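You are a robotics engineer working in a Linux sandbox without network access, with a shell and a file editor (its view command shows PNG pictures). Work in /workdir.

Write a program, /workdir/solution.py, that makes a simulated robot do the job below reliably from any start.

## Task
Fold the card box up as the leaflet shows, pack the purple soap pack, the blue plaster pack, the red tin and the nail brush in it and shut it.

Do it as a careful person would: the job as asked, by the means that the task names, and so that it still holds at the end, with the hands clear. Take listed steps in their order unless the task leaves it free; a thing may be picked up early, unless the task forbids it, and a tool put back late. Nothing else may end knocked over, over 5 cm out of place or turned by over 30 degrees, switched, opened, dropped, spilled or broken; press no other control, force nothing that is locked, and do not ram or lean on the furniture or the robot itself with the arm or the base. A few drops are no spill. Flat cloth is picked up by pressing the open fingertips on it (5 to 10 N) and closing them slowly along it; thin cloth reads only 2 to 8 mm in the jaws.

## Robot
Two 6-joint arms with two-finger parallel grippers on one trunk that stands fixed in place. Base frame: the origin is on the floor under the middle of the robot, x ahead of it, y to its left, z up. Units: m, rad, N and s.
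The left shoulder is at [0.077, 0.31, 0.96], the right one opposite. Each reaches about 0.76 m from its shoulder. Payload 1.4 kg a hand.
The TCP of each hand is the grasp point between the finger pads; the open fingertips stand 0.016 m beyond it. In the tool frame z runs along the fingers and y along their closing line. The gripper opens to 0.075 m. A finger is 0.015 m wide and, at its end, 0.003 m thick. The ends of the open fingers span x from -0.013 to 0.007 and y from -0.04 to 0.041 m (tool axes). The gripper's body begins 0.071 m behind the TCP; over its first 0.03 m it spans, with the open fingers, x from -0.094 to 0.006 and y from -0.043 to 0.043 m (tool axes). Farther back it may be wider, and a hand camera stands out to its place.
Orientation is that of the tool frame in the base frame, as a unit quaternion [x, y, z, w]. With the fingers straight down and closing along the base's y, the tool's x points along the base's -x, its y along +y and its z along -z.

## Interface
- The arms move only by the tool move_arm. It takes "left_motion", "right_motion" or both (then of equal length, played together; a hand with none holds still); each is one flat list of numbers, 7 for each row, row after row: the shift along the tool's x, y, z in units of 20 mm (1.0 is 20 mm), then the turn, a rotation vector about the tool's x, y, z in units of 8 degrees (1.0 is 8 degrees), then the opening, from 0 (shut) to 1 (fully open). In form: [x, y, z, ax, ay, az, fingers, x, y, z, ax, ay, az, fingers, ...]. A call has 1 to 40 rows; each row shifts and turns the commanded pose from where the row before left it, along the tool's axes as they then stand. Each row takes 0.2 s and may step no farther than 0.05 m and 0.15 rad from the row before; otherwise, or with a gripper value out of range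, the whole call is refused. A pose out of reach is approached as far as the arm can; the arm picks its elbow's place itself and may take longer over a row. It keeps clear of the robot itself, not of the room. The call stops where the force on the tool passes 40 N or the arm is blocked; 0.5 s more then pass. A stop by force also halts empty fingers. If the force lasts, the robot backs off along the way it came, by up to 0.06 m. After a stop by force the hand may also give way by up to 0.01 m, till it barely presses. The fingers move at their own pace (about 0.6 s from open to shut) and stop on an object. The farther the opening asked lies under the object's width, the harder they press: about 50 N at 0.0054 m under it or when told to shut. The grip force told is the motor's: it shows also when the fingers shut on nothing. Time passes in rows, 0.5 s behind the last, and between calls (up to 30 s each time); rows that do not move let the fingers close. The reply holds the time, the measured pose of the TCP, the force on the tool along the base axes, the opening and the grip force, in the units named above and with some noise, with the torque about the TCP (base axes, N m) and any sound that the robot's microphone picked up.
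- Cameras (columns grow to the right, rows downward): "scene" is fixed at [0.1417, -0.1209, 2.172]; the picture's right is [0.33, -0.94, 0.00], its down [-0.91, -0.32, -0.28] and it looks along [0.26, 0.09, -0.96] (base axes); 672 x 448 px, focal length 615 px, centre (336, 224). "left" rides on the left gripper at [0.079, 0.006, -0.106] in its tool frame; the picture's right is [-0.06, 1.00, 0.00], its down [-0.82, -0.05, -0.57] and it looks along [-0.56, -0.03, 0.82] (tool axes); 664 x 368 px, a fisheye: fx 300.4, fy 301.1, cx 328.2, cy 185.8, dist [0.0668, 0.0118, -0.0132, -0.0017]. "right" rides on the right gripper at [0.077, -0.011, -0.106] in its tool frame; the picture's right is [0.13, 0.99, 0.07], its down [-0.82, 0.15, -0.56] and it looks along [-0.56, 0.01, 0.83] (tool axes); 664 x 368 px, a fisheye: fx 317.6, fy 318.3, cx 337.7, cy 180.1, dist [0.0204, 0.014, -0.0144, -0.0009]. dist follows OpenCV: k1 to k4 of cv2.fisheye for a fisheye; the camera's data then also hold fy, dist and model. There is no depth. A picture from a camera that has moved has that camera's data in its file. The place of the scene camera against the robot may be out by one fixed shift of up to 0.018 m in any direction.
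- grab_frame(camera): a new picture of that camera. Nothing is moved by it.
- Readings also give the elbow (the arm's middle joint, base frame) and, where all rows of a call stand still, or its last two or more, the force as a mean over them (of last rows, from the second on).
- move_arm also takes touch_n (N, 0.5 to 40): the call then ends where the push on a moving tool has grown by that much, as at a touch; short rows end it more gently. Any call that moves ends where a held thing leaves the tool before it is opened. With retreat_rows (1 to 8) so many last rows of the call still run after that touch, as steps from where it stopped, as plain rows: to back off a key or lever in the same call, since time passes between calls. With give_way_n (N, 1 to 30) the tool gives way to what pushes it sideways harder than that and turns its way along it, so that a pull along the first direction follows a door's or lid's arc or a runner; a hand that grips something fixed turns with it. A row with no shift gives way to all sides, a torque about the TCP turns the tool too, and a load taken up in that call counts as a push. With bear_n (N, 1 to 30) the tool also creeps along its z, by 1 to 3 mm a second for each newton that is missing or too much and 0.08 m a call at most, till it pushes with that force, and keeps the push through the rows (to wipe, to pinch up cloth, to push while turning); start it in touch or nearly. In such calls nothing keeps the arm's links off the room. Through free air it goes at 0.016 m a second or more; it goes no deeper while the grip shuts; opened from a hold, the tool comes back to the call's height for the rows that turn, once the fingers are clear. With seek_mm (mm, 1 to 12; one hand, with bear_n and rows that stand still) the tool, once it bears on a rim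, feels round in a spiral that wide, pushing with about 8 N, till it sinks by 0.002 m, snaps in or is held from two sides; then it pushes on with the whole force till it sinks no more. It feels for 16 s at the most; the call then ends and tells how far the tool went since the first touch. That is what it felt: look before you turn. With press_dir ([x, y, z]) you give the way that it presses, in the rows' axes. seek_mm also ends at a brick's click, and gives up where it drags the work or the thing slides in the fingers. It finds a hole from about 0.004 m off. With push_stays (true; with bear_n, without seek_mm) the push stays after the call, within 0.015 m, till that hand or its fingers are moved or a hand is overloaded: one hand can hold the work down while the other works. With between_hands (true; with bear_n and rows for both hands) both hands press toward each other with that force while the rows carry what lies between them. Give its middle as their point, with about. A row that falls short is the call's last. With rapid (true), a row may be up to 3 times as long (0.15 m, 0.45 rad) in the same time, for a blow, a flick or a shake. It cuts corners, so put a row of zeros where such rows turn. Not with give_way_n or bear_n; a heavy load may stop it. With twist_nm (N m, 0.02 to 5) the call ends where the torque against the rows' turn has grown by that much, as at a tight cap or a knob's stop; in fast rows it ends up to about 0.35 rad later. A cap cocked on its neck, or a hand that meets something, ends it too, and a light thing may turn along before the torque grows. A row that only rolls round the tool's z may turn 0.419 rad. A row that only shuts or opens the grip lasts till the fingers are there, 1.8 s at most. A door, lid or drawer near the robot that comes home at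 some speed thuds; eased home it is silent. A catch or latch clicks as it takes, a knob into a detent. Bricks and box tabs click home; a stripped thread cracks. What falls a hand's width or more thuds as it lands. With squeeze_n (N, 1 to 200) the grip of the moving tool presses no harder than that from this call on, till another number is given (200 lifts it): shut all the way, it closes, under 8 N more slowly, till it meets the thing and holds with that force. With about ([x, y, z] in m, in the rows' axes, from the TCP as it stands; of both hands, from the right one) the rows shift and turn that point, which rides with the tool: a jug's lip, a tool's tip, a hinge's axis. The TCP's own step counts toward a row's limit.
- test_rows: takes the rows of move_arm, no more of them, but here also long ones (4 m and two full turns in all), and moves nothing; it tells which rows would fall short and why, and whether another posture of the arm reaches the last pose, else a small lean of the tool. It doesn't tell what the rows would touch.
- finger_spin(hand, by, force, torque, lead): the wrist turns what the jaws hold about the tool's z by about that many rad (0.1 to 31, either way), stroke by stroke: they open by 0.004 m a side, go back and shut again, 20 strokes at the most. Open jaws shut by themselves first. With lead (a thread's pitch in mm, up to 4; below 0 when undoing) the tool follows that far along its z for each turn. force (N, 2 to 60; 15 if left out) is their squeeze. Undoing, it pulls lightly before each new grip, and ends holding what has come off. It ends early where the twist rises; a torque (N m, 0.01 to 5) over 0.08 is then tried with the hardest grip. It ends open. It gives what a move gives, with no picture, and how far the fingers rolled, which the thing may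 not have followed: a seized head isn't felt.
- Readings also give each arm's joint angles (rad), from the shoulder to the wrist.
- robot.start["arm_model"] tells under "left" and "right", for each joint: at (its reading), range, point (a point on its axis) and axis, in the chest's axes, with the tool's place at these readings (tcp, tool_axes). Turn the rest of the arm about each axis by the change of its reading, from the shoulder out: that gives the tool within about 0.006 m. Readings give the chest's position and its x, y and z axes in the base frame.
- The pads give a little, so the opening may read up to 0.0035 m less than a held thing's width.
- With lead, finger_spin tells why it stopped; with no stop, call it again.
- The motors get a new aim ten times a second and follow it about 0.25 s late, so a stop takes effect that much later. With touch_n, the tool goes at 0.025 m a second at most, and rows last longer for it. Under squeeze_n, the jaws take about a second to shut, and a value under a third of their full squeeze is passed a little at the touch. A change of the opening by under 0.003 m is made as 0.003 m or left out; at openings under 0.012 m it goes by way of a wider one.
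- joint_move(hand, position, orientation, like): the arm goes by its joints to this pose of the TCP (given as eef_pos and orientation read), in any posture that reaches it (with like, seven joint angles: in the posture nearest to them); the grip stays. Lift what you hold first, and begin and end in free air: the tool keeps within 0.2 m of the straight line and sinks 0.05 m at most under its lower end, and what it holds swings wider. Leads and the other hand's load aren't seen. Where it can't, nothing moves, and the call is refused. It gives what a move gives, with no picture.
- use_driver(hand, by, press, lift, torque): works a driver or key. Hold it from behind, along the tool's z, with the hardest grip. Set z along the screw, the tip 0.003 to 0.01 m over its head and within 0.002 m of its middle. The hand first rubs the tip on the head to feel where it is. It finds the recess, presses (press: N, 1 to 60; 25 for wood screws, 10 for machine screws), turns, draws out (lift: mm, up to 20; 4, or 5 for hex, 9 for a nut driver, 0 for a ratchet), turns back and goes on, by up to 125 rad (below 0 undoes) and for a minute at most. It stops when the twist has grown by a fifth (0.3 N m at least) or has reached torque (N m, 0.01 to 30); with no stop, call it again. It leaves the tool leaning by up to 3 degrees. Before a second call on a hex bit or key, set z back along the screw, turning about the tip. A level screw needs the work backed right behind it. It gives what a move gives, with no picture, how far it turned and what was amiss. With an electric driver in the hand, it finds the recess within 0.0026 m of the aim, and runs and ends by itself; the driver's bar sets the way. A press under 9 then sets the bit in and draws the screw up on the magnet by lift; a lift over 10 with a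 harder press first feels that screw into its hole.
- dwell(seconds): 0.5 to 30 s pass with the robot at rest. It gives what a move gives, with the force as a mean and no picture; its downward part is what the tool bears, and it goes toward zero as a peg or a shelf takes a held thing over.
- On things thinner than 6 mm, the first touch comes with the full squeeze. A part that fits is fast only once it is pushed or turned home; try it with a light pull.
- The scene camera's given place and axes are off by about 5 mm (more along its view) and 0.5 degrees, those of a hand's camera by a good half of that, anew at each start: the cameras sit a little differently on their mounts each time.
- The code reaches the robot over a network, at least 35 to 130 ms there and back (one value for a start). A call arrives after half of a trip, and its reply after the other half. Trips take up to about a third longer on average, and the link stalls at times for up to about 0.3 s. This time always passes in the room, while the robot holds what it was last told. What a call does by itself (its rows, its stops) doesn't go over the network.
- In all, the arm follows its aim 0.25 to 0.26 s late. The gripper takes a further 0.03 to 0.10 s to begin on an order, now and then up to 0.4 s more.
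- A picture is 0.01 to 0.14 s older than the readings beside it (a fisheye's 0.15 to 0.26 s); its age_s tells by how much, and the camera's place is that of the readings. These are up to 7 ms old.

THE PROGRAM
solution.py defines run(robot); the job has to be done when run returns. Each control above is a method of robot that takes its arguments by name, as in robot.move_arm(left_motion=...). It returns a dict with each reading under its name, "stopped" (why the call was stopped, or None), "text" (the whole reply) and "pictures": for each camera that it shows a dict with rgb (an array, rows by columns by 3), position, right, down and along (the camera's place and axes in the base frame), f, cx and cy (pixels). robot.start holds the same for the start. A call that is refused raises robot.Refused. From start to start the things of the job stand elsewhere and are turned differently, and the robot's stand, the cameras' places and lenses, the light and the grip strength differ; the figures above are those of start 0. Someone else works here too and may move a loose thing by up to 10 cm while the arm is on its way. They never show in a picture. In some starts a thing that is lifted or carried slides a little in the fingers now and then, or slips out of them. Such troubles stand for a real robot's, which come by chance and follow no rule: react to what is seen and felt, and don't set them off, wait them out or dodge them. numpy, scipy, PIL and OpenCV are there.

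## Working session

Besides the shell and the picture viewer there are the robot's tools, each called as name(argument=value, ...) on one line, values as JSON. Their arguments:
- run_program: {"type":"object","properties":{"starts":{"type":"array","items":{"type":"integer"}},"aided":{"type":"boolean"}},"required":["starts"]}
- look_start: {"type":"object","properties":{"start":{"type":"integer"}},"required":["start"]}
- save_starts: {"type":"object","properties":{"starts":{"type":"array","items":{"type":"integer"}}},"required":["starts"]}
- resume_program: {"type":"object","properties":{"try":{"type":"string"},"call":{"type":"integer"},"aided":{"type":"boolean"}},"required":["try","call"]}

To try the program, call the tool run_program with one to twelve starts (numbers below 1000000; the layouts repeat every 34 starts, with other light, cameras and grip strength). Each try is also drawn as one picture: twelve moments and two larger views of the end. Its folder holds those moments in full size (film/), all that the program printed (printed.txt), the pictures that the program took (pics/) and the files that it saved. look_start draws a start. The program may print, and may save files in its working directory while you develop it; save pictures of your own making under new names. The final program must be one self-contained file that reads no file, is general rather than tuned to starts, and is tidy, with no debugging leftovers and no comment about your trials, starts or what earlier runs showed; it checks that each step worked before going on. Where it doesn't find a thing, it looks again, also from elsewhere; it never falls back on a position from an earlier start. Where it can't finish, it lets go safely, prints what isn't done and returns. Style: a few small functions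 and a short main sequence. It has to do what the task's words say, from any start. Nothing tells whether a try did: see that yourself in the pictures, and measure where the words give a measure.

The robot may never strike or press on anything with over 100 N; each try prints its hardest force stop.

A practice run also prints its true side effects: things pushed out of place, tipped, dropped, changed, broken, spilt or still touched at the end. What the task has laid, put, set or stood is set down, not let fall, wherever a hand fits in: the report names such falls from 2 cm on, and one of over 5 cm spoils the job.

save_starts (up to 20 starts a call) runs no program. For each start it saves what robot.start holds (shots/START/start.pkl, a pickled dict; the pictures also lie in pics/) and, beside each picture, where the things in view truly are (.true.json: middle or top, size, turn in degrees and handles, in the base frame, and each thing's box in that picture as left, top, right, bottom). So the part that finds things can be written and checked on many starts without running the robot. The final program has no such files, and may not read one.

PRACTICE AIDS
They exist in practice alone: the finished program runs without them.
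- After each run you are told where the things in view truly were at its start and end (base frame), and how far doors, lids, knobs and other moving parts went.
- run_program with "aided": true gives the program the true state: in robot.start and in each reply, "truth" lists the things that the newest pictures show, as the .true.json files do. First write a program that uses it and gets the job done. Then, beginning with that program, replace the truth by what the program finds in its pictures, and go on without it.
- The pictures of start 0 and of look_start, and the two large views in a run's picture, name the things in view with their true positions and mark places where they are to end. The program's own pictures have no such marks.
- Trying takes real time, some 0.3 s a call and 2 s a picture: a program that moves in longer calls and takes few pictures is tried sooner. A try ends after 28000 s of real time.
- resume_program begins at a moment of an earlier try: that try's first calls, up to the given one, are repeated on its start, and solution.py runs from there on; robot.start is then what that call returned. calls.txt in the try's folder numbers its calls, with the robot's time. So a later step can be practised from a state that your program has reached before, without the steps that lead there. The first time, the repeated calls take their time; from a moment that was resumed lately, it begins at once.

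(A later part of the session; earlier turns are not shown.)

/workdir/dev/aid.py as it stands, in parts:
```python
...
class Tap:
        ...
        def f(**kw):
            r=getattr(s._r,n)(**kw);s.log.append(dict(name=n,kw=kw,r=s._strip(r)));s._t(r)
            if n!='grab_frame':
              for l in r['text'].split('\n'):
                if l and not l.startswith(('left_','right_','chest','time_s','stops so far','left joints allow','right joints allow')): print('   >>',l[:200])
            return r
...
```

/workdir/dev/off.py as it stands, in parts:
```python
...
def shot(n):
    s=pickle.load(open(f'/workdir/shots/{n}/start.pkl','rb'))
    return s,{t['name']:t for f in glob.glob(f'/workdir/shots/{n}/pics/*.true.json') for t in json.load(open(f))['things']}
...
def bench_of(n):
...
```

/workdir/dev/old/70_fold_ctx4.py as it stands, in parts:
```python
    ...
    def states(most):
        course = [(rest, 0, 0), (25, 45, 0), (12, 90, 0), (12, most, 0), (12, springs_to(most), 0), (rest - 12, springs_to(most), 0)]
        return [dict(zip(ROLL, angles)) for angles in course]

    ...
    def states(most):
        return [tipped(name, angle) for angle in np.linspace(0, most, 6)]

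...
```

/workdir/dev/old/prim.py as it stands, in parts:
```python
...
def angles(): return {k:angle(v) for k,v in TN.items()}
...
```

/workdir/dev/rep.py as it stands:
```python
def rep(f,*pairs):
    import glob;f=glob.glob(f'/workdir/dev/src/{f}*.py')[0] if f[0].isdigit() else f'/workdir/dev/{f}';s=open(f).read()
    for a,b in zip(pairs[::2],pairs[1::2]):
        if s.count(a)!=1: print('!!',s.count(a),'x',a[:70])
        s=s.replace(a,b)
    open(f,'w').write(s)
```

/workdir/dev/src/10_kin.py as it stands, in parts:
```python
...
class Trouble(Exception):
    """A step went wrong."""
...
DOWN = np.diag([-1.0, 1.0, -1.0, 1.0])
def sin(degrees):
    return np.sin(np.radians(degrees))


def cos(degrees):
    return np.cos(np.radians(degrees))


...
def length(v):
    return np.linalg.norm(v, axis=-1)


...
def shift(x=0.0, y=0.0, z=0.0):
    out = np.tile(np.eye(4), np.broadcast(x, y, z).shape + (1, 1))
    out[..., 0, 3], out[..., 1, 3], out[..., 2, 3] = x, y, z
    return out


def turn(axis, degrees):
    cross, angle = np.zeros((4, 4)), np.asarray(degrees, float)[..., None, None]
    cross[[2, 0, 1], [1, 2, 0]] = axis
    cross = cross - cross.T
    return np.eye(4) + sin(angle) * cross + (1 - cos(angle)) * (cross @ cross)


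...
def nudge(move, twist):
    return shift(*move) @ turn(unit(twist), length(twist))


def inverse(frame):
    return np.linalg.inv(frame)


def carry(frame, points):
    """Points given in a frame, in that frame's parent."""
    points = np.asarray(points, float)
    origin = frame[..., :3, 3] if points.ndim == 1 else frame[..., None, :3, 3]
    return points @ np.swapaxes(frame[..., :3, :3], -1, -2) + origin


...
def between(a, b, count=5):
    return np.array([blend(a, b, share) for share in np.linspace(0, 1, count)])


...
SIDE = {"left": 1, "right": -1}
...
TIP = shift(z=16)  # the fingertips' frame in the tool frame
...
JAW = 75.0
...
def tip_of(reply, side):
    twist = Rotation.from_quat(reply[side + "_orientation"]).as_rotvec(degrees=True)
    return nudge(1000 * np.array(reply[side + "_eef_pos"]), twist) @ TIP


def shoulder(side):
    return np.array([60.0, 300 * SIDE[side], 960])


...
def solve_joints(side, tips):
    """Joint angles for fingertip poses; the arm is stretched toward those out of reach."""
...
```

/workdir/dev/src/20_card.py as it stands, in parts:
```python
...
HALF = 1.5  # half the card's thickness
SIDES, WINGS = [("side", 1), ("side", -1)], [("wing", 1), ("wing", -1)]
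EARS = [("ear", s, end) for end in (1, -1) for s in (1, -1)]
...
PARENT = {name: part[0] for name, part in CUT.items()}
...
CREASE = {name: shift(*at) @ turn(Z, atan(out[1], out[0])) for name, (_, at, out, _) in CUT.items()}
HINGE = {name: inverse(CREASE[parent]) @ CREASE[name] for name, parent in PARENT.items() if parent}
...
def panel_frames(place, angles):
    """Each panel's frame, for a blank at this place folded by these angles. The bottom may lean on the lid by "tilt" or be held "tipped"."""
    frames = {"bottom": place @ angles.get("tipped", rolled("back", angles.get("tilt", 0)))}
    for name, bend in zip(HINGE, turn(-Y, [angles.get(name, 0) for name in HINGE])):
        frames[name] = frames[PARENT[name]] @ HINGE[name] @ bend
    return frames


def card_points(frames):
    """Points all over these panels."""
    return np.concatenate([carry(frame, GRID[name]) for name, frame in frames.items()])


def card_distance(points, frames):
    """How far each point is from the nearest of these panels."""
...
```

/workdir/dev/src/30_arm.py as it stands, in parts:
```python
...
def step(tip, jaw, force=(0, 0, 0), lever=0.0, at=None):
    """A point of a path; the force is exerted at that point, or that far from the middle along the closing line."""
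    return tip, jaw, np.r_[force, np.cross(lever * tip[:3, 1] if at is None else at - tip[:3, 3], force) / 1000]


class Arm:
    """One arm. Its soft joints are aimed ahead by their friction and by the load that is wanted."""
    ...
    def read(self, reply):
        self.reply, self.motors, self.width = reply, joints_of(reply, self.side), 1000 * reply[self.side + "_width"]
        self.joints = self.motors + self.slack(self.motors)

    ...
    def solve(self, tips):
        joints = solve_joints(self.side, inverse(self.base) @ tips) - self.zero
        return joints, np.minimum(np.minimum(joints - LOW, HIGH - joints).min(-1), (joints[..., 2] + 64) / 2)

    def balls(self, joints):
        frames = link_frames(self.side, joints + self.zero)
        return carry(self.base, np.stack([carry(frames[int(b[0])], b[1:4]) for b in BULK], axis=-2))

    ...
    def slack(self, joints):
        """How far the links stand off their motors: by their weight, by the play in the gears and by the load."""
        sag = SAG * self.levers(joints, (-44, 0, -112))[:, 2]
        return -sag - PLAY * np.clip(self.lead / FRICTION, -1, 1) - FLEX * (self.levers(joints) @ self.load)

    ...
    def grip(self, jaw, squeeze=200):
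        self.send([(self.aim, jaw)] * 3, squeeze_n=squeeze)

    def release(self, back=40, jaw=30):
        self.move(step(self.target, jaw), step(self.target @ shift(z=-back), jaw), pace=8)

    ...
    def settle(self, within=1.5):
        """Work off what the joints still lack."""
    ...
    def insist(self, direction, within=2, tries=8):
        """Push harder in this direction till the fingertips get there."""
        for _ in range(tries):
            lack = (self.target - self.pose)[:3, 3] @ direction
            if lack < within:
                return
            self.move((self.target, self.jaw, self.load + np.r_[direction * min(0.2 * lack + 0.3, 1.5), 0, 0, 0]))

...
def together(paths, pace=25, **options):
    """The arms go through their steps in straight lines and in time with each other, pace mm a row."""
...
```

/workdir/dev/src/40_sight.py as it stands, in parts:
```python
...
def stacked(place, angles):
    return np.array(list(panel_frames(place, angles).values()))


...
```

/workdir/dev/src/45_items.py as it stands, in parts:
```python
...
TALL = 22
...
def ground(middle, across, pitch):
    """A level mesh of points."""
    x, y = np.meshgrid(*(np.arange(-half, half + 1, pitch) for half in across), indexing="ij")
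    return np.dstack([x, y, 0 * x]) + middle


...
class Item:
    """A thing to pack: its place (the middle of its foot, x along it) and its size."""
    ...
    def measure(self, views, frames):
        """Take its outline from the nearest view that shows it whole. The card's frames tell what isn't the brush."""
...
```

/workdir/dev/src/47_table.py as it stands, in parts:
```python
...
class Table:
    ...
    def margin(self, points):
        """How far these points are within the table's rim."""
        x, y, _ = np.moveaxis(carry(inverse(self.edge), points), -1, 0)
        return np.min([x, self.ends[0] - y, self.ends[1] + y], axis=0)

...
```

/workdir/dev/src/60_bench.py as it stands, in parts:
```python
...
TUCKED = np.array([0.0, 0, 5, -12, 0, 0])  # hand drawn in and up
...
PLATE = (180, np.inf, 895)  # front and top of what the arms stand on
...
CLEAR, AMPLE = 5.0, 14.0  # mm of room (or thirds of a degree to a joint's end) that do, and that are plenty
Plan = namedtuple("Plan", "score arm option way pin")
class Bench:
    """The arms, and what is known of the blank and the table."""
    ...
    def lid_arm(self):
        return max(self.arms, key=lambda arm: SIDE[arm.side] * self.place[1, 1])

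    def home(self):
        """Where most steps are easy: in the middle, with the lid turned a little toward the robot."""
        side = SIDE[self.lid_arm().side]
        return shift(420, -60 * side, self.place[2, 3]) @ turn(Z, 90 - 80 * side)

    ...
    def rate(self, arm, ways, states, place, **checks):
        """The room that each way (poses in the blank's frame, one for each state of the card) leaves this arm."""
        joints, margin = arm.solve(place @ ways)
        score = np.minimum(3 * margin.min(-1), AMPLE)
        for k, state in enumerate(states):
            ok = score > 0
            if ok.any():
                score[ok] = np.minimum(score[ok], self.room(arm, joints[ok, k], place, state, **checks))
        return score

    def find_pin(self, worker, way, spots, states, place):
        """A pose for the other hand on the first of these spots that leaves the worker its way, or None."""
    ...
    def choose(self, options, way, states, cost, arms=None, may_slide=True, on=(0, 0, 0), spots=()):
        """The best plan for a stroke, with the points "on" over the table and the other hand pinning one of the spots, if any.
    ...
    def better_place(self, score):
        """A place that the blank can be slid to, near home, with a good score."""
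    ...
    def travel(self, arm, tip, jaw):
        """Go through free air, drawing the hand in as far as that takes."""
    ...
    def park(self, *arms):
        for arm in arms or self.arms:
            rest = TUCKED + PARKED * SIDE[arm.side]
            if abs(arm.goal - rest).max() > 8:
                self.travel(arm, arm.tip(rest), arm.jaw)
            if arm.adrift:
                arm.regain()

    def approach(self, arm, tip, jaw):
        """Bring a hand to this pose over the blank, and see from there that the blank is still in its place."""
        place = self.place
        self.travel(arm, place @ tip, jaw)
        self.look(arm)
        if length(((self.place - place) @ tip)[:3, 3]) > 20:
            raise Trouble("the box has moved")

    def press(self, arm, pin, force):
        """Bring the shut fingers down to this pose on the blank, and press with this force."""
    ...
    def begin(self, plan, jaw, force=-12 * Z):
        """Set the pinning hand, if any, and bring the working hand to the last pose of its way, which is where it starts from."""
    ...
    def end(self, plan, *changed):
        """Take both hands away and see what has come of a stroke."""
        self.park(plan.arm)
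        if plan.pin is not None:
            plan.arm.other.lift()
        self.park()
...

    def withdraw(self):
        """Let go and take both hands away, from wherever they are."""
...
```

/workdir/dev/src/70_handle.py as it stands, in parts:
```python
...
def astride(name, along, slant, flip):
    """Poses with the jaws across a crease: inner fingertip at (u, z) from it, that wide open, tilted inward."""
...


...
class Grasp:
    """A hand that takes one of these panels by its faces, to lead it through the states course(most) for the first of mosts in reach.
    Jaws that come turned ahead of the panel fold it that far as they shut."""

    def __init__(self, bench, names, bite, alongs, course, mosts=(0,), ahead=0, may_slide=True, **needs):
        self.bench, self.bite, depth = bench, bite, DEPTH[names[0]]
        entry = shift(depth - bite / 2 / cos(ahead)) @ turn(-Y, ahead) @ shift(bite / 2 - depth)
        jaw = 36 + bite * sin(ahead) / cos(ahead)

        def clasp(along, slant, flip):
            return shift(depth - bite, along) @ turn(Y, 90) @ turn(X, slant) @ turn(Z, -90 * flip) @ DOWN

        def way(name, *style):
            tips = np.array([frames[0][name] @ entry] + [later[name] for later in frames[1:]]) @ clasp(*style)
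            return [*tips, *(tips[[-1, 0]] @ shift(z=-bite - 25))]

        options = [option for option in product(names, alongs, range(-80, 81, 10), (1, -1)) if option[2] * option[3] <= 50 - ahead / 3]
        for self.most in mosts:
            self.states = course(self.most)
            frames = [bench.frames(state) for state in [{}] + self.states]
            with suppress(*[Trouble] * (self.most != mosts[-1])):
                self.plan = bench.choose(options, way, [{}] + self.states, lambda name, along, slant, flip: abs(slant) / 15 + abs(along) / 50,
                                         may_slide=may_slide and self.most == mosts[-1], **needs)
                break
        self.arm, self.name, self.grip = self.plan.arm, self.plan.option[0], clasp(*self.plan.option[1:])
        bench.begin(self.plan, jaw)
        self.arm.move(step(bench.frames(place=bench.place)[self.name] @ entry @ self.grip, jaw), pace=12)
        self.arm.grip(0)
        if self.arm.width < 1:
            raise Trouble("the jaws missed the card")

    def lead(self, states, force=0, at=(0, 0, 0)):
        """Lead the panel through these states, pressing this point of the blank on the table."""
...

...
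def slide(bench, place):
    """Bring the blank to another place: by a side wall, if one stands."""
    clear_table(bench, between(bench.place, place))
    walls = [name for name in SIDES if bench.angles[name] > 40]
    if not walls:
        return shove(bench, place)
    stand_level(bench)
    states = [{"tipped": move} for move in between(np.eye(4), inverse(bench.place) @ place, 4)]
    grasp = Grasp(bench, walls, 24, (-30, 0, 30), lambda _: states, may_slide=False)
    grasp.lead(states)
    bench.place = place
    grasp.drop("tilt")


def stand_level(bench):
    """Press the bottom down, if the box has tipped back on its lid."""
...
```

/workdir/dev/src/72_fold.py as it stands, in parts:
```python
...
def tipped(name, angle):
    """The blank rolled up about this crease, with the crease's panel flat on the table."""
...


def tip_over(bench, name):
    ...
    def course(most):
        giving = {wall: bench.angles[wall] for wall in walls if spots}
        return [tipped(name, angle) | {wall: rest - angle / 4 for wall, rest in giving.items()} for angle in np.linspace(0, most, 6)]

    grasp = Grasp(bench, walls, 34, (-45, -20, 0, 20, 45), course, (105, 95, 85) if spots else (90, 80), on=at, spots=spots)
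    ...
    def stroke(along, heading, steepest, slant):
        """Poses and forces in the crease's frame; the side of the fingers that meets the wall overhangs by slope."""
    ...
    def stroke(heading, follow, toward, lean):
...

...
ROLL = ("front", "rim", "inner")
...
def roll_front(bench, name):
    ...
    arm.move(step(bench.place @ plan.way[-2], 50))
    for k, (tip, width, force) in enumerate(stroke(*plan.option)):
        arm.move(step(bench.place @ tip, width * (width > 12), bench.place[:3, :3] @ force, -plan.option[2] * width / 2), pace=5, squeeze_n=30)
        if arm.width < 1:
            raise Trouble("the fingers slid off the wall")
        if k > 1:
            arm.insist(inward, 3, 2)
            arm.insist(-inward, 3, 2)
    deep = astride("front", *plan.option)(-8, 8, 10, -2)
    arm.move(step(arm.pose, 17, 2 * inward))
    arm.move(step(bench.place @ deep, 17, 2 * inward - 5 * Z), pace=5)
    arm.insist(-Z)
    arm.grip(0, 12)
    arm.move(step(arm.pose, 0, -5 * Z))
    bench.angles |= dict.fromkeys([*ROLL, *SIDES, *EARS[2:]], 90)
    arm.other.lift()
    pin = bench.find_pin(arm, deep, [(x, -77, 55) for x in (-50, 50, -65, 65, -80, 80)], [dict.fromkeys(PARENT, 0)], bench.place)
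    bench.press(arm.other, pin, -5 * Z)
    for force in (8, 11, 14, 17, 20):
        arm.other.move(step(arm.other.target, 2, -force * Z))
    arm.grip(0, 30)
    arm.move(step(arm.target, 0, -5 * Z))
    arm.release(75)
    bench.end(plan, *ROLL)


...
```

```bash
cd /workdir/dev; cat > src/75_pack.py <<'E'


# ---------------------------------------------------------------- packing

SLOTS = {"nail brush": (-32, 46, 0), "tin": (52, 42, 0), "plaster pack": (38, -28, 0), "soap pack": (-42, -20, 90)}  # x, y and turn in the box
GENTLE = 8  # N of squeeze
HANDY = 490  # how far from a shoulder a thing can be taken from straight above
APART = 45  # mm that a thing has to lie off the blank


def handy(points):
    return np.min([length((points - shoulder(side))[..., :2]) for side in SIDE], axis=0) < HANDY


def plan_carry(bench, item, goals, place, askew):
    """A plan, for the blank at this place, to bring an item to the first of these goals that can be reached; or None.
    The jaws may come askew by some angles, since they turn the item as they shut."""
    others = [other for other in bench.items if other is not item]
    tops = np.concatenate([card_points(bench.frames())] + [carry(inverse(place), other.top()) for other in others])
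    turns = [(yaw, 0) for yaw in range(0, 360, 20)] if item.name == "tin" else list(product((0, 180), askew))
    yaw, off, lean, sway = np.array([(*how, lean, sway) for how, lean, sway in product(turns, range(-70, 71, 10), (-8, 0, 8))]).T
    holds = shift(z=7 + 30 * abs(sin(sway))) @ turn(X, sway) @ shift(z=6) @ turn(-Y, lean) @ shift(z=-6) @ DOWN
    picks = inverse(place) @ item.place @ turn(Z, yaw + off) @ holds
    fingers = carry(place @ picks, np.outer((0.5, -0.5), item.wide * Y))
    cramped = np.maximum(12 - np.min([other.distance(fingers) for other in others], axis=(0, 2)), 0)
    score = np.array([bench.rate(arm, picks[:, None], [{}], place) for arm in bench.arms])
    order = np.argsort(abs(lean) / 10 + abs(sway) / 3 + abs(off) / 3 + 2 * cramped - score, axis=None)
    for a, k in zip(*np.unravel_index(order[score.flat[order] > 2], score.shape)):
        arm, drops = bench.arms[a], goals @ holds[k]
        for drop in drops[bench.rate(arm, drops[:, None], [{}], place) > CLEAR][:8]:
            line = between(picks[k], drop, 9)
            near = length(tops[:, None, :2] - line[:, :2, 3]) < 50 + length((line[1] - line[0])[:2, 3])
            way = np.array([picks[k], *shift(z=(tops[:, 2:] * near).max(0) + 14) @ line, drop, picks[k] @ shift(z=-95)])
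            if bench.rate(arm, way[None], [{}] * len(way), place)[0] > 2:
                return Plan(AMPLE, arm, inverse(holds[k]), way, None)
    return None


def set_down(bench, item, goals, askew=(0,)):
    """Pick an item up, after a close look at it, and set it down at one of these goals in the blank's frame."""
    for looked in (False, True):
        plan = plan_carry(bench, item, goals, bench.place, askew)
        if not plan:
            raise Trouble(f"no hand can carry the {item.name}")
        arm, before = plan.arm, item.place
        bench.park(arm.other)
        bench.travel(arm, bench.place @ plan.way[-1], item.wide)
        if not looked:
            bench.look(arm)
            if not item.measure(bench.views[:1], stacked(bench.place, bench.angles)):
                item.place = None
                raise Trouble(f"the {item.name} isn't where it was")
    pick, *flight, drop, _ = bench.place @ plan.way
    arm.move(step(shift(z=TALL + 5) @ pick, item.wide), pace=15)
    arm.settle()
    arm.move(step(pick, item.wide), pace=10)
    arm.settle()
    arm.grip(0, GENTLE)
    item.place = None
    for path, pace in (([step(tip, 0) for tip in flight], 20), ([step(drop, 0, -Z)], 8)):
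        if abs(arm.width - item.size[1]) > 12:
            raise Trouble(f"the {item.name} is not in the hand")
        arm.settle()
        arm.move(*path, pace=pace)
    item.place = drop @ plan.option
    arm.grip(arm.width + 9)
    arm.move(step(shift(z=65) @ drop, arm.jaw), pace=14)


def set_aside(bench, item, places):
    """Put an item where it is easy to take, well away from the blank in these places."""
    spots = carry(bench.table.edge, ground((200, 0, 0), (200, 560), 20)).reshape(-1, 3)
    room = [bench.table.margin(spots), bench.table.distance(spots) - 40, spots[:, 0] - PLATE[0] - 40]
    spots = spots[handy(spots) & (np.min(room + [other.distance(spots) - 20 for other in bench.items if other is not item], axis=0) > 55)]
    gaps = np.min([card_distance(spots, panel_frames(place, {})) for place in (*places, bench.home())], axis=0)
    order = np.argsort(length(spots - item.place[:3, 3]) / 5 - np.minimum(gaps, 180))
    spots = spots[order[gaps[order] > APART + 45]][::3]
    goals = inverse(bench.place) @ shift(*spots.T)[:, None] @ turn(Z, range(0, 360, 30))
    set_down(bench, item, goals.reshape(-1, 4, 4), (0, -12, 12, -24, 24))


def clear_table(bench, places):
    """Set aside what lies too near to the blank in these places."""
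    for item in bench.items:
        if not item.packed and min(card_distance(item.top(), bench.frames(place=place)).min() for place in places) < APART:
            set_aside(bench, item, places)


def slots(item):
    x, y, yaw = SLOTS[item.name]
    return shift(x, y, HALF) @ turn(Z, yaw + np.arange(0, 360, 30 if item.name == "tin" else 180))


def pack(bench, item):
    """Put an item into the box. What lies far off is fetched nearer first, and the box is slid to where all of it can be put in."""
    loose = [other for other in bench.items if not other.packed]

    def suits(place):
        return AMPLE * all(plan_carry(bench, other, slots(other), place, (0,)) for other in loose)

    stand_level(bench)
    for other in loose:
        if not handy(other.place[:3, 3]) and not plan_carry(bench, other, slots(other), bench.place, (0,)):
            set_aside(bench, other, [bench.place])
    if not suits(bench.place):
        slide(bench, bench.better_place(suits))
    set_down(bench, item, slots(item))
    item.packed = True
E
cat > src/78_shut.py <<'E'


# ---------------------------------------------------------------- shutting

SWING = [{"back": 90, "lid": angle} for angle in (30, 45, 58)]


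def swing_lid(bench):
    """One hand braces the front wall. The other, wide open, pushes the back wall up with one finger and tips the lid over with the other."""
    arm, frames = bench.lid_arm(), bench.frames()
    lid = np.linspace(frames["lid"][:3, 3], frames["flap"][:3, 3])
    low = lid[-1, 2] < 125
    start = lid[-1, 1] - 30 if low else lid[lid[:, 2] < 125, 1].max() + 30
    jaws = [73] * 4 + [73 * (not low)] * 3

    def plough(lean, slant, flip):
        course = [(84, 35, lean), (84, 35, 54), (84, 35, 42), (start + 25 - 100 * low, 35, lean)]
        course += [(start + back, z, lean) for back, z in ((25 * (not low), 35), (55, 35), (70, 70))]
        return [shift(0, y, z) @ turn(Z, 90) @ turn(Y, tilt) @ turn(X, slant) @ shift(-jaw / 2) @ turn(Z, -90 * flip) @ DOWN
                for (y, z, tilt), jaw in zip(course, jaws)]

    def brace(lean, slant, heading):
        tip = shift(0, -86, 25) @ turn(Z, -90) @ turn(Y, lean) @ turn(X, slant) @ turn(Z, heading) @ DOWN
        return [tip] * len(SWING) + [shift(0, -20, up) @ tip for up in (0, 50)]

    plan = bench.choose(product((62, 70), range(-40, 41, 20), (1, -1)), plough, SWING, lambda lean, slant, flip: abs(slant) / 10 - lean / 3, [arm])
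    prop = bench.choose(product((35, 50), (-20, 0, 20), range(-180, 180, 30)), brace, SWING, lambda lean, slant, heading: abs(slant) / 10,
                        [arm.other], False)
    bench.begin(prop, 0)
    bench.approach(arm, plan.way[-1], jaws[-1])
    (*_, stop, before, over), tips, back = bench.place @ prop.way, bench.place @ plan.way, bench.place[:3, 1]
    arm.other.move(step(before, 0), step(stop, 0), pace=10)
    arm.move(*(step(tip, jaw) for tip, jaw in zip(tips[:2:-1], jaws[:2:-1])), pace=12)
    for tip in tips[:3]:
        together({arm: [step(tip, 73, -3.5 * back)], arm.other: [step(stop, 0, 3 * back)]}, pace=6)
    bench.angles |= SWING[-1]
    together({arm: [step(arm.target, 73, -2 * Z)], arm.other: [step(stop, 0)]}, pace=6)
    arm.other.move(step(before, 0), step(over, 0), pace=10)


def tuck_flap(bench):
    """The free hand rests one fingertip on the lid, presses the flap in with the other and leads it down behind the front wall."""
    backstop, jaw, lean = bench.lid_arm(), 60, 28
    points = [(62, 35, 0), (66, 6, 0), (72, 6, 0), (78, 6, 0), (78, 16, 4), (78, 20, 50), (56, 35, 30)]

    def way(pitch, flip):
        hand = turn(-Y, 90 + lean) @ shift(z=jaw / 2 - HALF) @ clasp((jaw * sin(lean) - 2) / cos(lean), 0, 180 + pitch, flip)
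        return [bench.frames({"back": 90, "lid": lid, "flap": 0})["flap"] @ shift(out, 0, -up) @ hand for lid, out, up in points]

    plan = bench.choose(product(range(-30, 31, 15), (1, -1)), way, [{"lid": lid} for lid, _, _ in points], lambda pitch, flip: abs(pitch) / 10,
                        [backstop.other], False)
    arm = plan.arm
    bench.approach(arm, plan.way[-1], jaw)
    back = bench.place[:3, 1]
    for tip, (lid, out, up) in zip(bench.place @ plan.way, points[:-1]):
        squeeze = 4 * (out < 10) * back
        together({arm: [step(tip, jaw, squeeze - (up == 0) * (lid - 58) / 8 * Z)], backstop: [step(backstop.target, 73, -squeeze)]}, pace=6)
        if lid == 66:
            arm.insist(back, 3, 3)
    backstop.release(60, 73)
    bench.angles |= {"back": 87, "lid": 82, "flap": 92}
    bench.end(plan, "lid", "back")


def press_lid(bench):
    """Press the lid down flush with the walls."""
    idle = bench.lid_arm()
    pin = bench.find_pin(idle, inverse(bench.place) @ idle.target, [(0, -45, 52)], [{"lid": 90}], bench.place)
    bench.press(idle.other, pin, 0 * Z)
    idle.other.insist(-Z, 1)
    bench.robot.dwell(seconds=30)
    bench.angles |= {"lid": 92, "flap": 88}
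    bench.end(Plan(0, idle, None, None, pin), "lid")
E
cat > src/79_main.py <<'E'


# ---------------------------------------------------------------- the job


def until(bench, done, task, stroke, *args):
    """Do a stroke till it is seen to have worked; after trouble, take the hands away and look at everything again."""
    for _ in range(5):
        if done():
            return
        try:
            lost = [item for item in bench.items if item.place is None]
            if lost:
                find_items(bench, lost)
            clear_table(bench, [bench.place])
            stroke(bench, *args)
        except (Trouble, bench.robot.Refused) as trouble:
            print(f"{task}: {trouble}")
            bench.withdraw()
            bench.look(bench.arms[0], "tilt", *HINGE)
    if not done():
        raise Trouble(f"could not {task}")


def fold(bench, stroke, name, least, *args):
    until(bench, lambda: bench.angles[name] >= least, f"fold {name}", stroke, name, *args)


def fold_tray(bench):
    near, far = sorted(SIDES, key=lambda name: (bench.place @ CREASE[name])[0, 3])
    fold(bench, fold_wall, far, 55)
    fold(bench, tip_over, near, 38)
    for side in (near, far):
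        fold(bench, flatten, side, 79, 148)
    for ear in EARS:
        fold(bench, fold_ear, ear, 77, 150)
    for side in (near, far):
        fold(bench, flatten, side, 77, 102)
    fold(bench, tip_over, "front", 33)
    fold(bench, curl_rim, "rim", 40)
    fold(bench, roll_front, "inner", 80)


def fold_lid(bench):
    fold(bench, tip_over, "back", 30)
    for wing in WINGS:
        fold(bench, twist, wing, 42, 120)
    fold(bench, twist, "flap", 58, 135)
    for wing in WINGS:
        fold(bench, flatten, wing, 90, 160)


def shut(bench):
    swing_lid(bench)
    tuck_flap(bench)


def run(robot):
    bench, left = Bench(robot), "folded, packed or shut"
    try:
        survey(bench)
        fold_tray(bench)
        fold_lid(bench)
        left = "packed or shut"
        for item in bench.items:
            until(bench, lambda: item.packed, f"pack the {item.name}", pack, item)
        left = "shut"
        until(bench, lambda: bench.angles["back"] + bench.angles["lid"] > 160, "tuck the lid in", shut)
        until(bench, lambda: bench.angles["back"] + bench.angles["lid"] > 177, "press the lid down", press_lid)
    except (Trouble, robot.Refused) as trouble:
        bench.withdraw()
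        print(f"The box is not {left}: {trouble}")
E
cat > /tmp/ed.py <<'E'
from rep import rep
rep('70',"""        def clasp(along, slant, flip):
            return shift(depth - bite, along) @ turn(Y, 90) @ turn(X, slant) @ turn(Z, -90 * flip) @ DOWN

""","","clasp(*style)","clasp(depth - bite, *style)","clasp(*self.plan.option[1:])","clasp(depth - bite, *self.plan.option[1:])","class Grasp:",'''def clasp(radius, along, slant, flip):
    """The hand's pose, in a panel's frame, when it grips that panel by its faces."""
    return shift(radius, along) @ turn(Y, 90) @ turn(X, slant) @ turn(Z, -90 * flip) @ DOWN


class Grasp:''')
rep('45',"    def distance(self, points):",'''    @property
    def wide(self):
        """How far the jaws open to go over it."""
        return min(self.size[1] + 26, JAW)

    def top(self):
        return carry(self.place, [(*self.size * share, TALL) for share in product((-0.5, 0, 0.5), repeat=2)])

    def distance(self, points):''')
rep('75',"arm, before = plan.arm, item.place","arm = plan.arm")
E
PYTHONPATH=. python3 /tmp/ed.py
cat > dry.py <<'E'
"""kinematic dry run of the whole job on layouts; look is a no-op"""
from off import *
import traceback
class Mock:
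    class Refused(Exception): pass
    def __init__(s,n):
        s.start=shot(n)[0];s.T={h:tip_of(s.start,h)@inverse(TIP) for h in SIDE};s.r=dict(s.start);s.r['text']='';s.sq=200;s.t=0;s.calls=0;s.w={h:.075 for h in SIDE}
    def move_arm(s,**kw):
        s.r=dict(s.r);s.sq=kw.get('squeeze_n',s.sq);s.calls+=1
        for h in SIDE:
            rows=np.reshape(kw.get(h+'_motion',[]),(-1,7));s.t+=.2*len(rows)+.3
            for row in rows:
                s.T[h]=s.T[h]@nudge(row[:3]*20,row[3:6]*8);s.r[h+'_width']=row[6]*.075 if row[6] else .0025 if s.sq>20 else s.w[h]-.026 if s.sq==8 else .042
                if row[6]: s.w[h]=row[6]*.075
            if kw and not len(rows): continue
            j=solve_joints(h,s.T[h]@TIP);g=SIDE[h];a=B.arms[h=='right']
            if kw and abs(j-a.goal).max()<25: j=a.goal-a.slack(a.goal)
            s.r[h+'_joint angles']=np.radians([-g*j[0],j[1],0,j[2]+90,j[3]+90,g*j[4]+90,g*j[5]]);s.r[h+'_eef_pos']=s.T[h][:3,3]/1e3;s.r[h+'_orientation']=Rotation.from_matrix(s.T[h][:3,:3]).as_quat()
        return s.r
    def dwell(s,seconds): s.t+=seconds;return s.r
    def joint_move(s,hand,position,orientation,**k): return s.r
OUT=[];VERB=os.environ.get('V')
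def say(*a): OUT.append(' '.join(map(str,a)))
def short(n): return n if isinstance(n,str) else n.name[:4] if isinstance(n,Item) else n[0][0]+''.join('+-'[v<0] for v in n[1:])
def survey(b):
    global B;B=b;o=bench_of(N);b.place,b.table,b.items=o.place,o.table,o.items
    for it in b.items:
        if it.place is None: it.place=shift(400,-520,b.place[2,3]-1.5);it.size=np.array(it.size)
        it.last=it.place
    for a in b.arms: a.move(*(step(tip,JAW) for tip in a.tip(np.linspace(a.goal,TUCKED,16))))
    b.park()
def find_items(b,items):
    for it in items: it.place=it.last
LOOKS=0
def look(b,*a):
    global LOOKS;LOOKS+=1
Bench.look=look;Item.measure=lambda *a:True
def wrapf(name,f):
    g=globals()[name]
    def h(*a,**k): return f(g,*a,**k)
    globals()[name]=h
def _sl(g,b,p): say(f'[{CUR}>{p[0,3]:.0f},{p[1,3]:.0f}/{yaw(p):.0f}]');g(b,p)
def _as(g,b,it,p): g(b,it,p);it.last=it.place;say(f'({short(it)} {it.place[0,3]:.0f},{it.place[1,3]:.0f})' if VERB else f'({short(it)})')
def until(b,done,task,stroke,*args):
    global CUR;CUR=stroke.__name__[:5]+(' '+short(args[0]) if args else '')
    if not done() or stroke is flatten: clear_table(b,[b.place]);stroke(b,*args)
wrapf('slide',_sl);wrapf('set_aside',_as)
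_tr=Bench.travel;_mv=Arm.move
def move(a,*p,**k):
    if k.get('pace')==45:
        r=B.room(a,a.solve(np.array([s[0] for s in p]))[0],B.place,avoid=a.other.balls(a.other.joints))
        if r.min()<0: say(f'!room {CUR} {r[0]:.0f} {r.min():.0f} {r[-1]:.0f}')
    _mv(a,*p,**k)
Arm.move=move
if VERB:
    _ch=Bench.choose
    def ch(b,*a,**k): p=_ch(b,*a,**k);say('\n',CUR,p.arm.side[0],p.option,round(p.score),'' if p.pin is None else p.pin[:3,3]);return p
    Bench.choose=ch
Bench.withdraw=lambda b:say('FAIL',CUR,[f'{f.name}' for f in traceback.extract_tb(sys.exc_info()[2])][-4:],sys.exc_info()[1])
import io,contextlib
if __name__=='__main__':
  for N in map(int,sys.argv[1:]):
    OUT.clear();LOOKS=0;CUR='';t0=time.time();m=Mock(N)
    with contextlib.redirect_stdout(io.StringIO()):
        try: run(m)
        except Exception: say('CRASH',CUR,traceback.format_exc()[-500:])
    print(N,f'{time.time()-t0:.0f}s',*([f'robot {m.t:.0f}s calls {m.calls} looks {LOOKS}'] if VERB else []),*OUT,flush=True)
E
export OMP_NUM_THREADS=1; V=1 python3 dry.py 16
```

```text
16 0s robot 0s calls 0 looks 0 CRASH  ~~~~~~^^^^^^^
  File "/workdir/dev/src/65_survey.py", line 12, in find_flat
    arm.move(*(step(tip, JAW) for tip in arm.tip(np.linspace(arm.goal, TUCKED - lean * np.eye(6)[3], 16))), pace=45)
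    ~~~~~~~~^^^^^^^^^^^^^^^^^^^^^^^^^^^^^^^^^^^^^^^^^^^^^^^^^^^^^^^^^^^^^^^^^^^^^^^^^^^^^^^^^^^^^^^^^^^^^^^^^^^^^^^^
  File "/workdir/dev/dry.py", line 51, in move
    r=B.room(a,a.solve(np.array([s[0] for s in p]))[0],B.place,avoid=a.other.balls(a.other.joints))
      ^
NameError: name 'B' is not defined
```

```bash
cd /workdir/dev; sed -i 's/^from off import \*/exec(open("\/workdir\/dev\/off.py").read())/' dry.py; export OMP_NUM_THREADS=1; V=1 python3 dry.py 16
```

```text
16 10s robot 1438s calls 342 looks 76 (soap 515,444) [fold_ s+>380,-90/2] 
 fold_ s+ l (0, 0, 1, -8) 14  
 fold_ s+ r (0, 0, -1, -8) 14  
 fold_ s+ r (-40, 1, 54) 14  [tip_o s->420,-60/10] 
 tip_o s- l (('side', 1), 30, -40, 1) 14  
 tip_o s- l (('side', 1), 45, -40, 1) 14 [-116.6  -30.     1.5] 
 flatt s- r (25, 60, 40, 0) 14 [  0.  110.    1.5] 
 flatt s+ r (25, -80, 40, 0) 14 [  0.  110.    1.5] 
 fold_ e++ l (-30, 0, 0, 0) 14 [ 50.  110.    1.5] 
 fold_ e-+ r (0, 0, 0, 0) 14 [-50.  170.    1.5] 
 fold_ e+- r (0, 0, 225, 15) 14 [ 50.  -40.    1.5] 
 fold_ e-- r (0, 0, 0, 0) 14 [-50.    0.    1.5] 
 flatt s- l (25, 20, 40, 0) 14 [   0.  -110.     1.5] 
 flatt s+ r (-25, -60, 40, 0) 14 [-50.    0.    1.5] 
 tip_o front r (('side', -1), -45, 30, 1) 5  
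 curl_ rim r ('inner', -25, 30, -1) 13  
 roll_ inner r (0, 20, -1) 14 [ 0.  30.   1.5] !room roll_ inner 59 -12 -12 !room roll_ inner -2 -2 49 [tip_o back>420,-60/2] 
 tip_o back l (('side', -1), 0, 0, -1) 14  
 tip_o back l (('side', -1), 20, 0, -1) 14  [twist w+>440,-60/10] 
 twist w+ l (('side', -1), 0, 0, -1) 14  
 twist w+ l (('wing', 1), 25, -80, 1) 13 [0.  0.  1.5] 
 twist w- l (('wing', -1), -25, 50, -1) 13 [0.  0.  1.5] [twist flap>400,-60/-14] 
 twist flap l (('side', -1), 0, 0, -1) 14  
 twist flap l ('flap', 0, -40, 1) 14 [ 0.  -0.   1.5] 
 flatt w+ l (15, 60, 40, 0) 14 [-50.  170.    1.5] 
 flatt w- l (-15, 0, 40, 0) 14 [  0.  170.    1.5] 
 shut l (70, -20, 1) 14  
 shut r (35, 0, 60) 14  
 shut r (0, -1) 14  CRASH press able(b,[b.place]);stroke(b,*args)
                                                                 ~~~~~~^^^^^^^^^
  File "/workdir/dev/src/78_shut.py", line 69, in press_lid
    bench.press(idle.other, pin, 0 * Z)
    ~~~~~~~~~~~^^^^^^^^^^^^^^^^^^^^^^^^
  File "/workdir/dev/src/60_bench.py", line 158, in press
    height = card[length(card[:, :2] - pin[:2, 3]) < 25, 2].max(initial=0) - pin[2, 3]
                                       ~~~^^^^^^^
TypeError: 'NoneType' object is not subscriptable
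```

```bash
cd /workdir/dev; cat > /tmp/ed.py <<'E'
from rep import rep
rep('60',"np.stack([tips] * len(states) + [shift(z=90) @ tips], axis=1), states, place","np.stack([above] + [tips] * len(states), axis=1), states[:1] + states, place",
"                score = self.rate(arm, np.stack","                above = shift(z=80 - tips[0, 2, 3]) @ tips\n                score = self.rate(arm, np.stack",
'''        card = card_points(self.frames())
        height = card[length(card[:, :2] - pin[:2, 3]) < 25, 2].max(initial=0) - pin[2, 3]
        self.approach(arm, shift(z=max(height + 30, 80)) @ pin, 2)''','''        if pin is None:
            raise Trouble("no hand gets there")
        card = card_points(self.frames())
        height = card[length(card[:, :2] - pin[:2, 3]) < 25, 2].max(initial=50)
        self.approach(arm, shift(z=height + 30 - pin[2, 3]) @ pin, 2)''')
rep('78','[{"lid": 90}], bench.place)','[FLAT], bench.place)')
rep('72','[dict.fromkeys(PARENT, 0)], bench.place','[FLAT], bench.place')
rep('60','dict.fromkeys([*PARENT, "tilt"], 0.0)','dict(FLAT)')
rep('20','# A crease\'s frame','FLAT = dict.fromkeys([*PARENT, "tilt"], 0.0)\n# A crease\'s frame')
E
PYTHONPATH=. python3 /tmp/ed.py; cat > d.sh <<'E'
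#!/bin/bash
cd /workdir/dev; export OMP_NUM_THREADS=1; (seq 0 33 | xargs -P2 -n2 python3 dry.py) | sort -n > /tmp/dry.txt
E
chmod +x d.sh; ./d.sh; cut -c1-330 /tmp/dry.txt
```

```text
0 2s [fold_ s->420,150/-166] (soap) [tip_o s+>500,30/146] FAIL tip_o s+ ['_sl', 'slide', '__init__', 'choose'] no hand gets there
1 2s (soap) [fold_ s+>400,-90/-6] [tip_o s->420,-60/10] FAIL tip_o s- ['_sl', 'slide', '__init__', 'choose'] no hand gets there
2 6s [fold_ s+>360,-60/2] [tip_o s->420,-60/10] FAIL roll_ inner ['fold', 'until', 'roll_front', 'press'] no hand gets there
3 1s (nail) [fold_ s+>400,-90/-6] [tip_o s->460,-60/18] FAIL tip_o s- ['_sl', 'slide', '__init__', 'choose'] no hand gets there
4 15s (soap) [fold_ s+>360,-60/2] (tin) [tip_o s->420,-60/18] !room roll_ inner 42 -3 9 [tip_o back>420,-60/2] (nail) [twist w+>420,-60/10] !room twist w+ -6 -6 49 [twist flap>400,-60/-14]
5 6s [fold_ s->380,90/178] (soap) (plas) [tip_o s+>420,60/170] FAIL roll_ inner ['fold', 'until', 'roll_front', 'press'] no hand gets there
6 2s (soap) [fold_ s+>400,-90/-6] (plas) [tip_o s->420,-60/10] FAIL tip_o s- ['_sl', 'slide', '__init__', 'choose'] no hand gets there
7 12s (nail) [fold_ s+>380,-90/2] (soap) [tip_o s->440,-60/18] !room roll_ inner 52 -4 8 [tip_o back>420,-60/2] [twist w+>420,-60/10] [twist flap>400,-60/-14] (tin)
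8 2s [fold_ s->400,30/-142] (plas) [tip_o s+>500,60/154] FAIL tip_o s+ ['_sl', 'slide', '__init__', 'choose'] no hand gets there
9 2s (tin) (nail) [fold_ s+>400,-90/-6] (soap) [tip_o s->460,-60/18] FAIL tip_o s- ['_sl', 'slide', '__init__', 'choose'] no hand gets there
10 2s (nail) [fold_ s+>400,-90/-6] [tip_o s->420,-60/10] FAIL tip_o s- ['_sl', 'slide', '__init__', 'choose'] no hand gets there
11 14s (soap) [tip_o s->420,-30/10] (tin) (nail) !room twist w- 49 -9 -9 [twist flap>400,-60/-14]
12 2s [fold_ s+>400,-90/-6] (soap) [tip_o s->480,-60/26] (nail) FAIL tip_o s- ['_sl', 'slide', '__init__', 'choose'] no hand gets there
13 9s (tin) [tip_o s->440,-60/10] (plas) FAIL roll_ inner ['fold', 'until', 'roll_front', 'press'] no hand gets there
14 7s (soap) [fold_ s+>360,-60/2] [tip_o s->420,-60/10] FAIL roll_ inner ['fold', 'until', 'roll_front', 'press'] no hand gets there
15 1s [fold_ s->400,90/-174] (soap) [tip_o s+>420,60/170] FAIL tip_o s+ ['_sl', 'slide', '__init__', 'choose'] no hand gets there
16 6s (soap) [fold_ s+>380,-90/2] [tip_o s->420,-60/10] FAIL roll_ inner ['fold', 'until', 'roll_front', 'press'] no hand gets there
17 14s [fold_ s+>380,-90/2] (plas) [tip_o s->420,-60/18] !room roll_ inner 42 -3 9 [tip_o back>420,-60/2] [twist w+>420,-60/10] !room twist w+ -6 -6 49 [twist flap>400,-60/-14] (tin)
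18 2s (soap) (nail) [fold_ s+>400,-90/-6] [tip_o s->480,-60/26] FAIL tip_o s- ['_sl', 'slide', '__init__', 'choose'] no hand gets there
19 40s (tin) (nail) [tip_o s->420,0/10] (plas) [twist flap>400,-30/-14]
20 2s [tip_o s->440,-60/10] FAIL tip_o s- ['_sl', 'slide', '__init__', 'choose'] no hand gets there
21 6s (tin) !room flatt s- 49 -5 -5 [roll_ inner>420,-60/10] (plas) FAIL roll_ inner ['fold', 'until', 'roll_front', 'press'] no hand gets there
22 3s [fold_ s+>400,-90/-6] (plas) [tip_o s->420,-60/10] FAIL tip_o s- ['_sl', 'slide', '__init__', 'choose'] no hand gets there
23 8s !room fold_ e-- 49 -10 -10 [curl_ rim>420,-60/10] (nail) FAIL roll_ inner ['fold', 'until', 'roll_front', 'press'] no hand gets there
24 0s (plas) FAIL fold_ s+ ['h', '_as', 'set_aside', 'set_down'] no hand can carry the nail brush
25 6s (tin) (nail) [fold_ s+>380,-90/2] [tip_o s->420,-60/10] FAIL roll_ inner ['fold', 'until', 'roll_front', 'press'] no hand gets there
26 2s (nail) [tip_o s->420,-60/10] FAIL tip_o s- ['set_down', 'move', 'move', 'together'] out of the left hand's reach
27 6s (plas) [fold_ s->380,90/178] (soap) [tip_o s+>420,60/170] FAIL roll_ inner ['fold', 'until', 'roll_front', 'press'] no hand gets there
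28 2s (soap) [fold_ s+>400,-90/-6] [tip_o s->420,-60/10] FAIL tip_o s- ['_sl', 'slide', '__init__', 'choose'] no hand gets there
29 1s [fold_ s+>400,-90/-6] (plas) [tip_o s->480,-90/26] FAIL tip_o s- ['_sl', 'slide', '__init__', 'choose'] no hand gets there
30 2s (nail) [fold_ s+>400,-90/-6] [tip_o s->440,-60/10] FAIL tip_o s- ['_sl', 'slide', '__init__', 'choose'] no hand gets there
31 12s [fold_ s+>380,-90/2] [tip_o s->460,-60/18] (nail) !room flatt s- 49 -7 -7 !room roll_ inner 54 -4 8 [tip_o back>420,-60/2] [twist w+>420,-60/10] !room twist w+ -6 -6 49 [twist flap>400,-60/-14] (plas)
32 1s (soap) (plas) [fold_ s+>400,-90/-6] [tip_o s->440,-60/18] FAIL tip_o s- ['_sl', 'slide', '__init__', 'choose'] no hand gets there
33 6s (tin) (nail) [fold_ s+>380,-90/2] [tip_o s->420,-60/10] FAIL roll_ inner ['fold', 'until', 'roll_front', 'press'] no hand gets there
```

```bash
cd /workdir/dev; cat > /tmp/ed.py <<'E'
from rep import rep
rep('60','''one for each state of the card) leaves this arm."""''','''one for each state of the card, further ones for the first) leaves this arm."""''',
"for k, state in enumerate(states):","for k, state in zip(range(ways.shape[1]), states + states[:1] * ways.shape[1]):",
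"                above = shift(z=80 - tips[0, 2, 3]) @ tips\n","",
"np.stack([above] + [tips] * len(states), axis=1), states[:1] + states, place","np.stack([tips] * len(states) + [shift(z=80 - tips[0, 2, 3]) @ tips], axis=1), states, place")
rep('75',"[{}] * len(way)","[{}]","(0, -12, 12, -24, 24)","range(-36, 37, 12)")
rep('45',"min(self.size[1] + 26, JAW)","min(self.size[1] + 34, JAW)")
rep('dry.py',"s.w[h]-.026","(.047 if s.w[h]>.074 else .033)")
rep('70','''    Jaws that come turned ahead of the panel fold it that far as they shut."""''','''    The jaws come turned as for the first state, and fold the panel that far as they shut."""''',
"mosts=(0,), ahead=0, may","mosts=(0,), may",
'''        entry = shift(depth - bite / 2 / cos(ahead)) @ turn(-Y, ahead) @ shift(bite / 2 - depth)
        jaw = 36 + bite * sin(ahead) / cos(ahead)

''','''
        def ahead(name):
            return self.states[0].get(name, bench.angles[name]) - bench.angles[name]

        def entry(name):
            return shift(depth - bite / 2 / cos(ahead(name))) @ turn(-Y, ahead(name)) @ shift(bite / 2 - depth)

''',"frames[0][name] @ entry]","frames[0][name] @ entry(name)]",
'''        options = [option for option in product(names, alongs, range(-80, 81, 10), (1, -1)) if option[2] * option[3] <= 50 - ahead / 3]
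''','',"            with suppress(*",'''            options = [o for o in product(names, alongs, range(-80, 81, 10), (1, -1)) if o[2] * o[3] <= 50 - ahead(o[0]) / 3]
            with suppress(*''',"        bench.begin(self.plan, jaw)","        jaw = 36 + bite * sin(ahead(self.name)) / cos(ahead(self.name))\n        bench.begin(self.plan, jaw)",
"@ entry @ self.grip","@ entry(self.name) @ self.grip",
'''    states = [{"tipped": move} for move in between(np.eye(4), inverse(bench.place) @ place, 4)]
    grasp = Grasp(bench, walls, 24, (-30, 0, 30), lambda _: states, may_slide=False)
    grasp.lead(states)
''','''    moves = between(np.eye(4), inverse(bench.place) @ place, 4)
    grasp = Grasp(bench, walls, 24, (-40, 0, 40), lambda angle: [dict.fromkeys(walls, angle) | {"tipped": move} for move in moves],
                  (90,) if len(walls) > 1 else (90, 105, 120, 132), may_slide=False)
    grasp.lead(grasp.states)
''')
rep('72','''        giving = {wall: bench.angles[wall] for wall in walls if spots}
        return [tipped(name, angle) | {wall: rest - angle / 4 for wall, rest in giving.items()} for angle in np.linspace(0, most, 6)]
''','''        return [tipped(name, angle) | {side: wall for side in walls if spots} for angle, wall in np.linspace((0, 112), (most, 55), 6)]
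''')
s=open('src/72_fold.py').read();i=s.index('    deep = astride("front"');j=s.index('    arm.release(75)')
rep('72',s[i:j],'''    arm.grip(0, 8)
    arm.move(step(bench.place @ astride("front", *plan.option)(-8, 12, 10, 0), 0, 2 * inward - 16 * Z), pace=2)
    bench.angles |= dict.fromkeys([*ROLL, *SIDES, *EARS[2:]], 90)
''')
E
PYTHONPATH=. python3 /tmp/ed.py; ./d.sh; cut -c1-300 /tmp/dry.txt
```

```text
Still running in the background as job /tmp/bash_jobs.1000/fbabdee3c38d (pid 9669).
```

```bash
ps aux | grep dry.py | head -4 | cut -c1-150
```

```text
agent     9677  0.0  0.0   3528  2412 ?        S    15:48   0:00 xargs -P2 -n2 python3 dry.py
agent     9708  0.0  0.0   4320  2668 ?        S    15:58   0:00 grep dry.py
```

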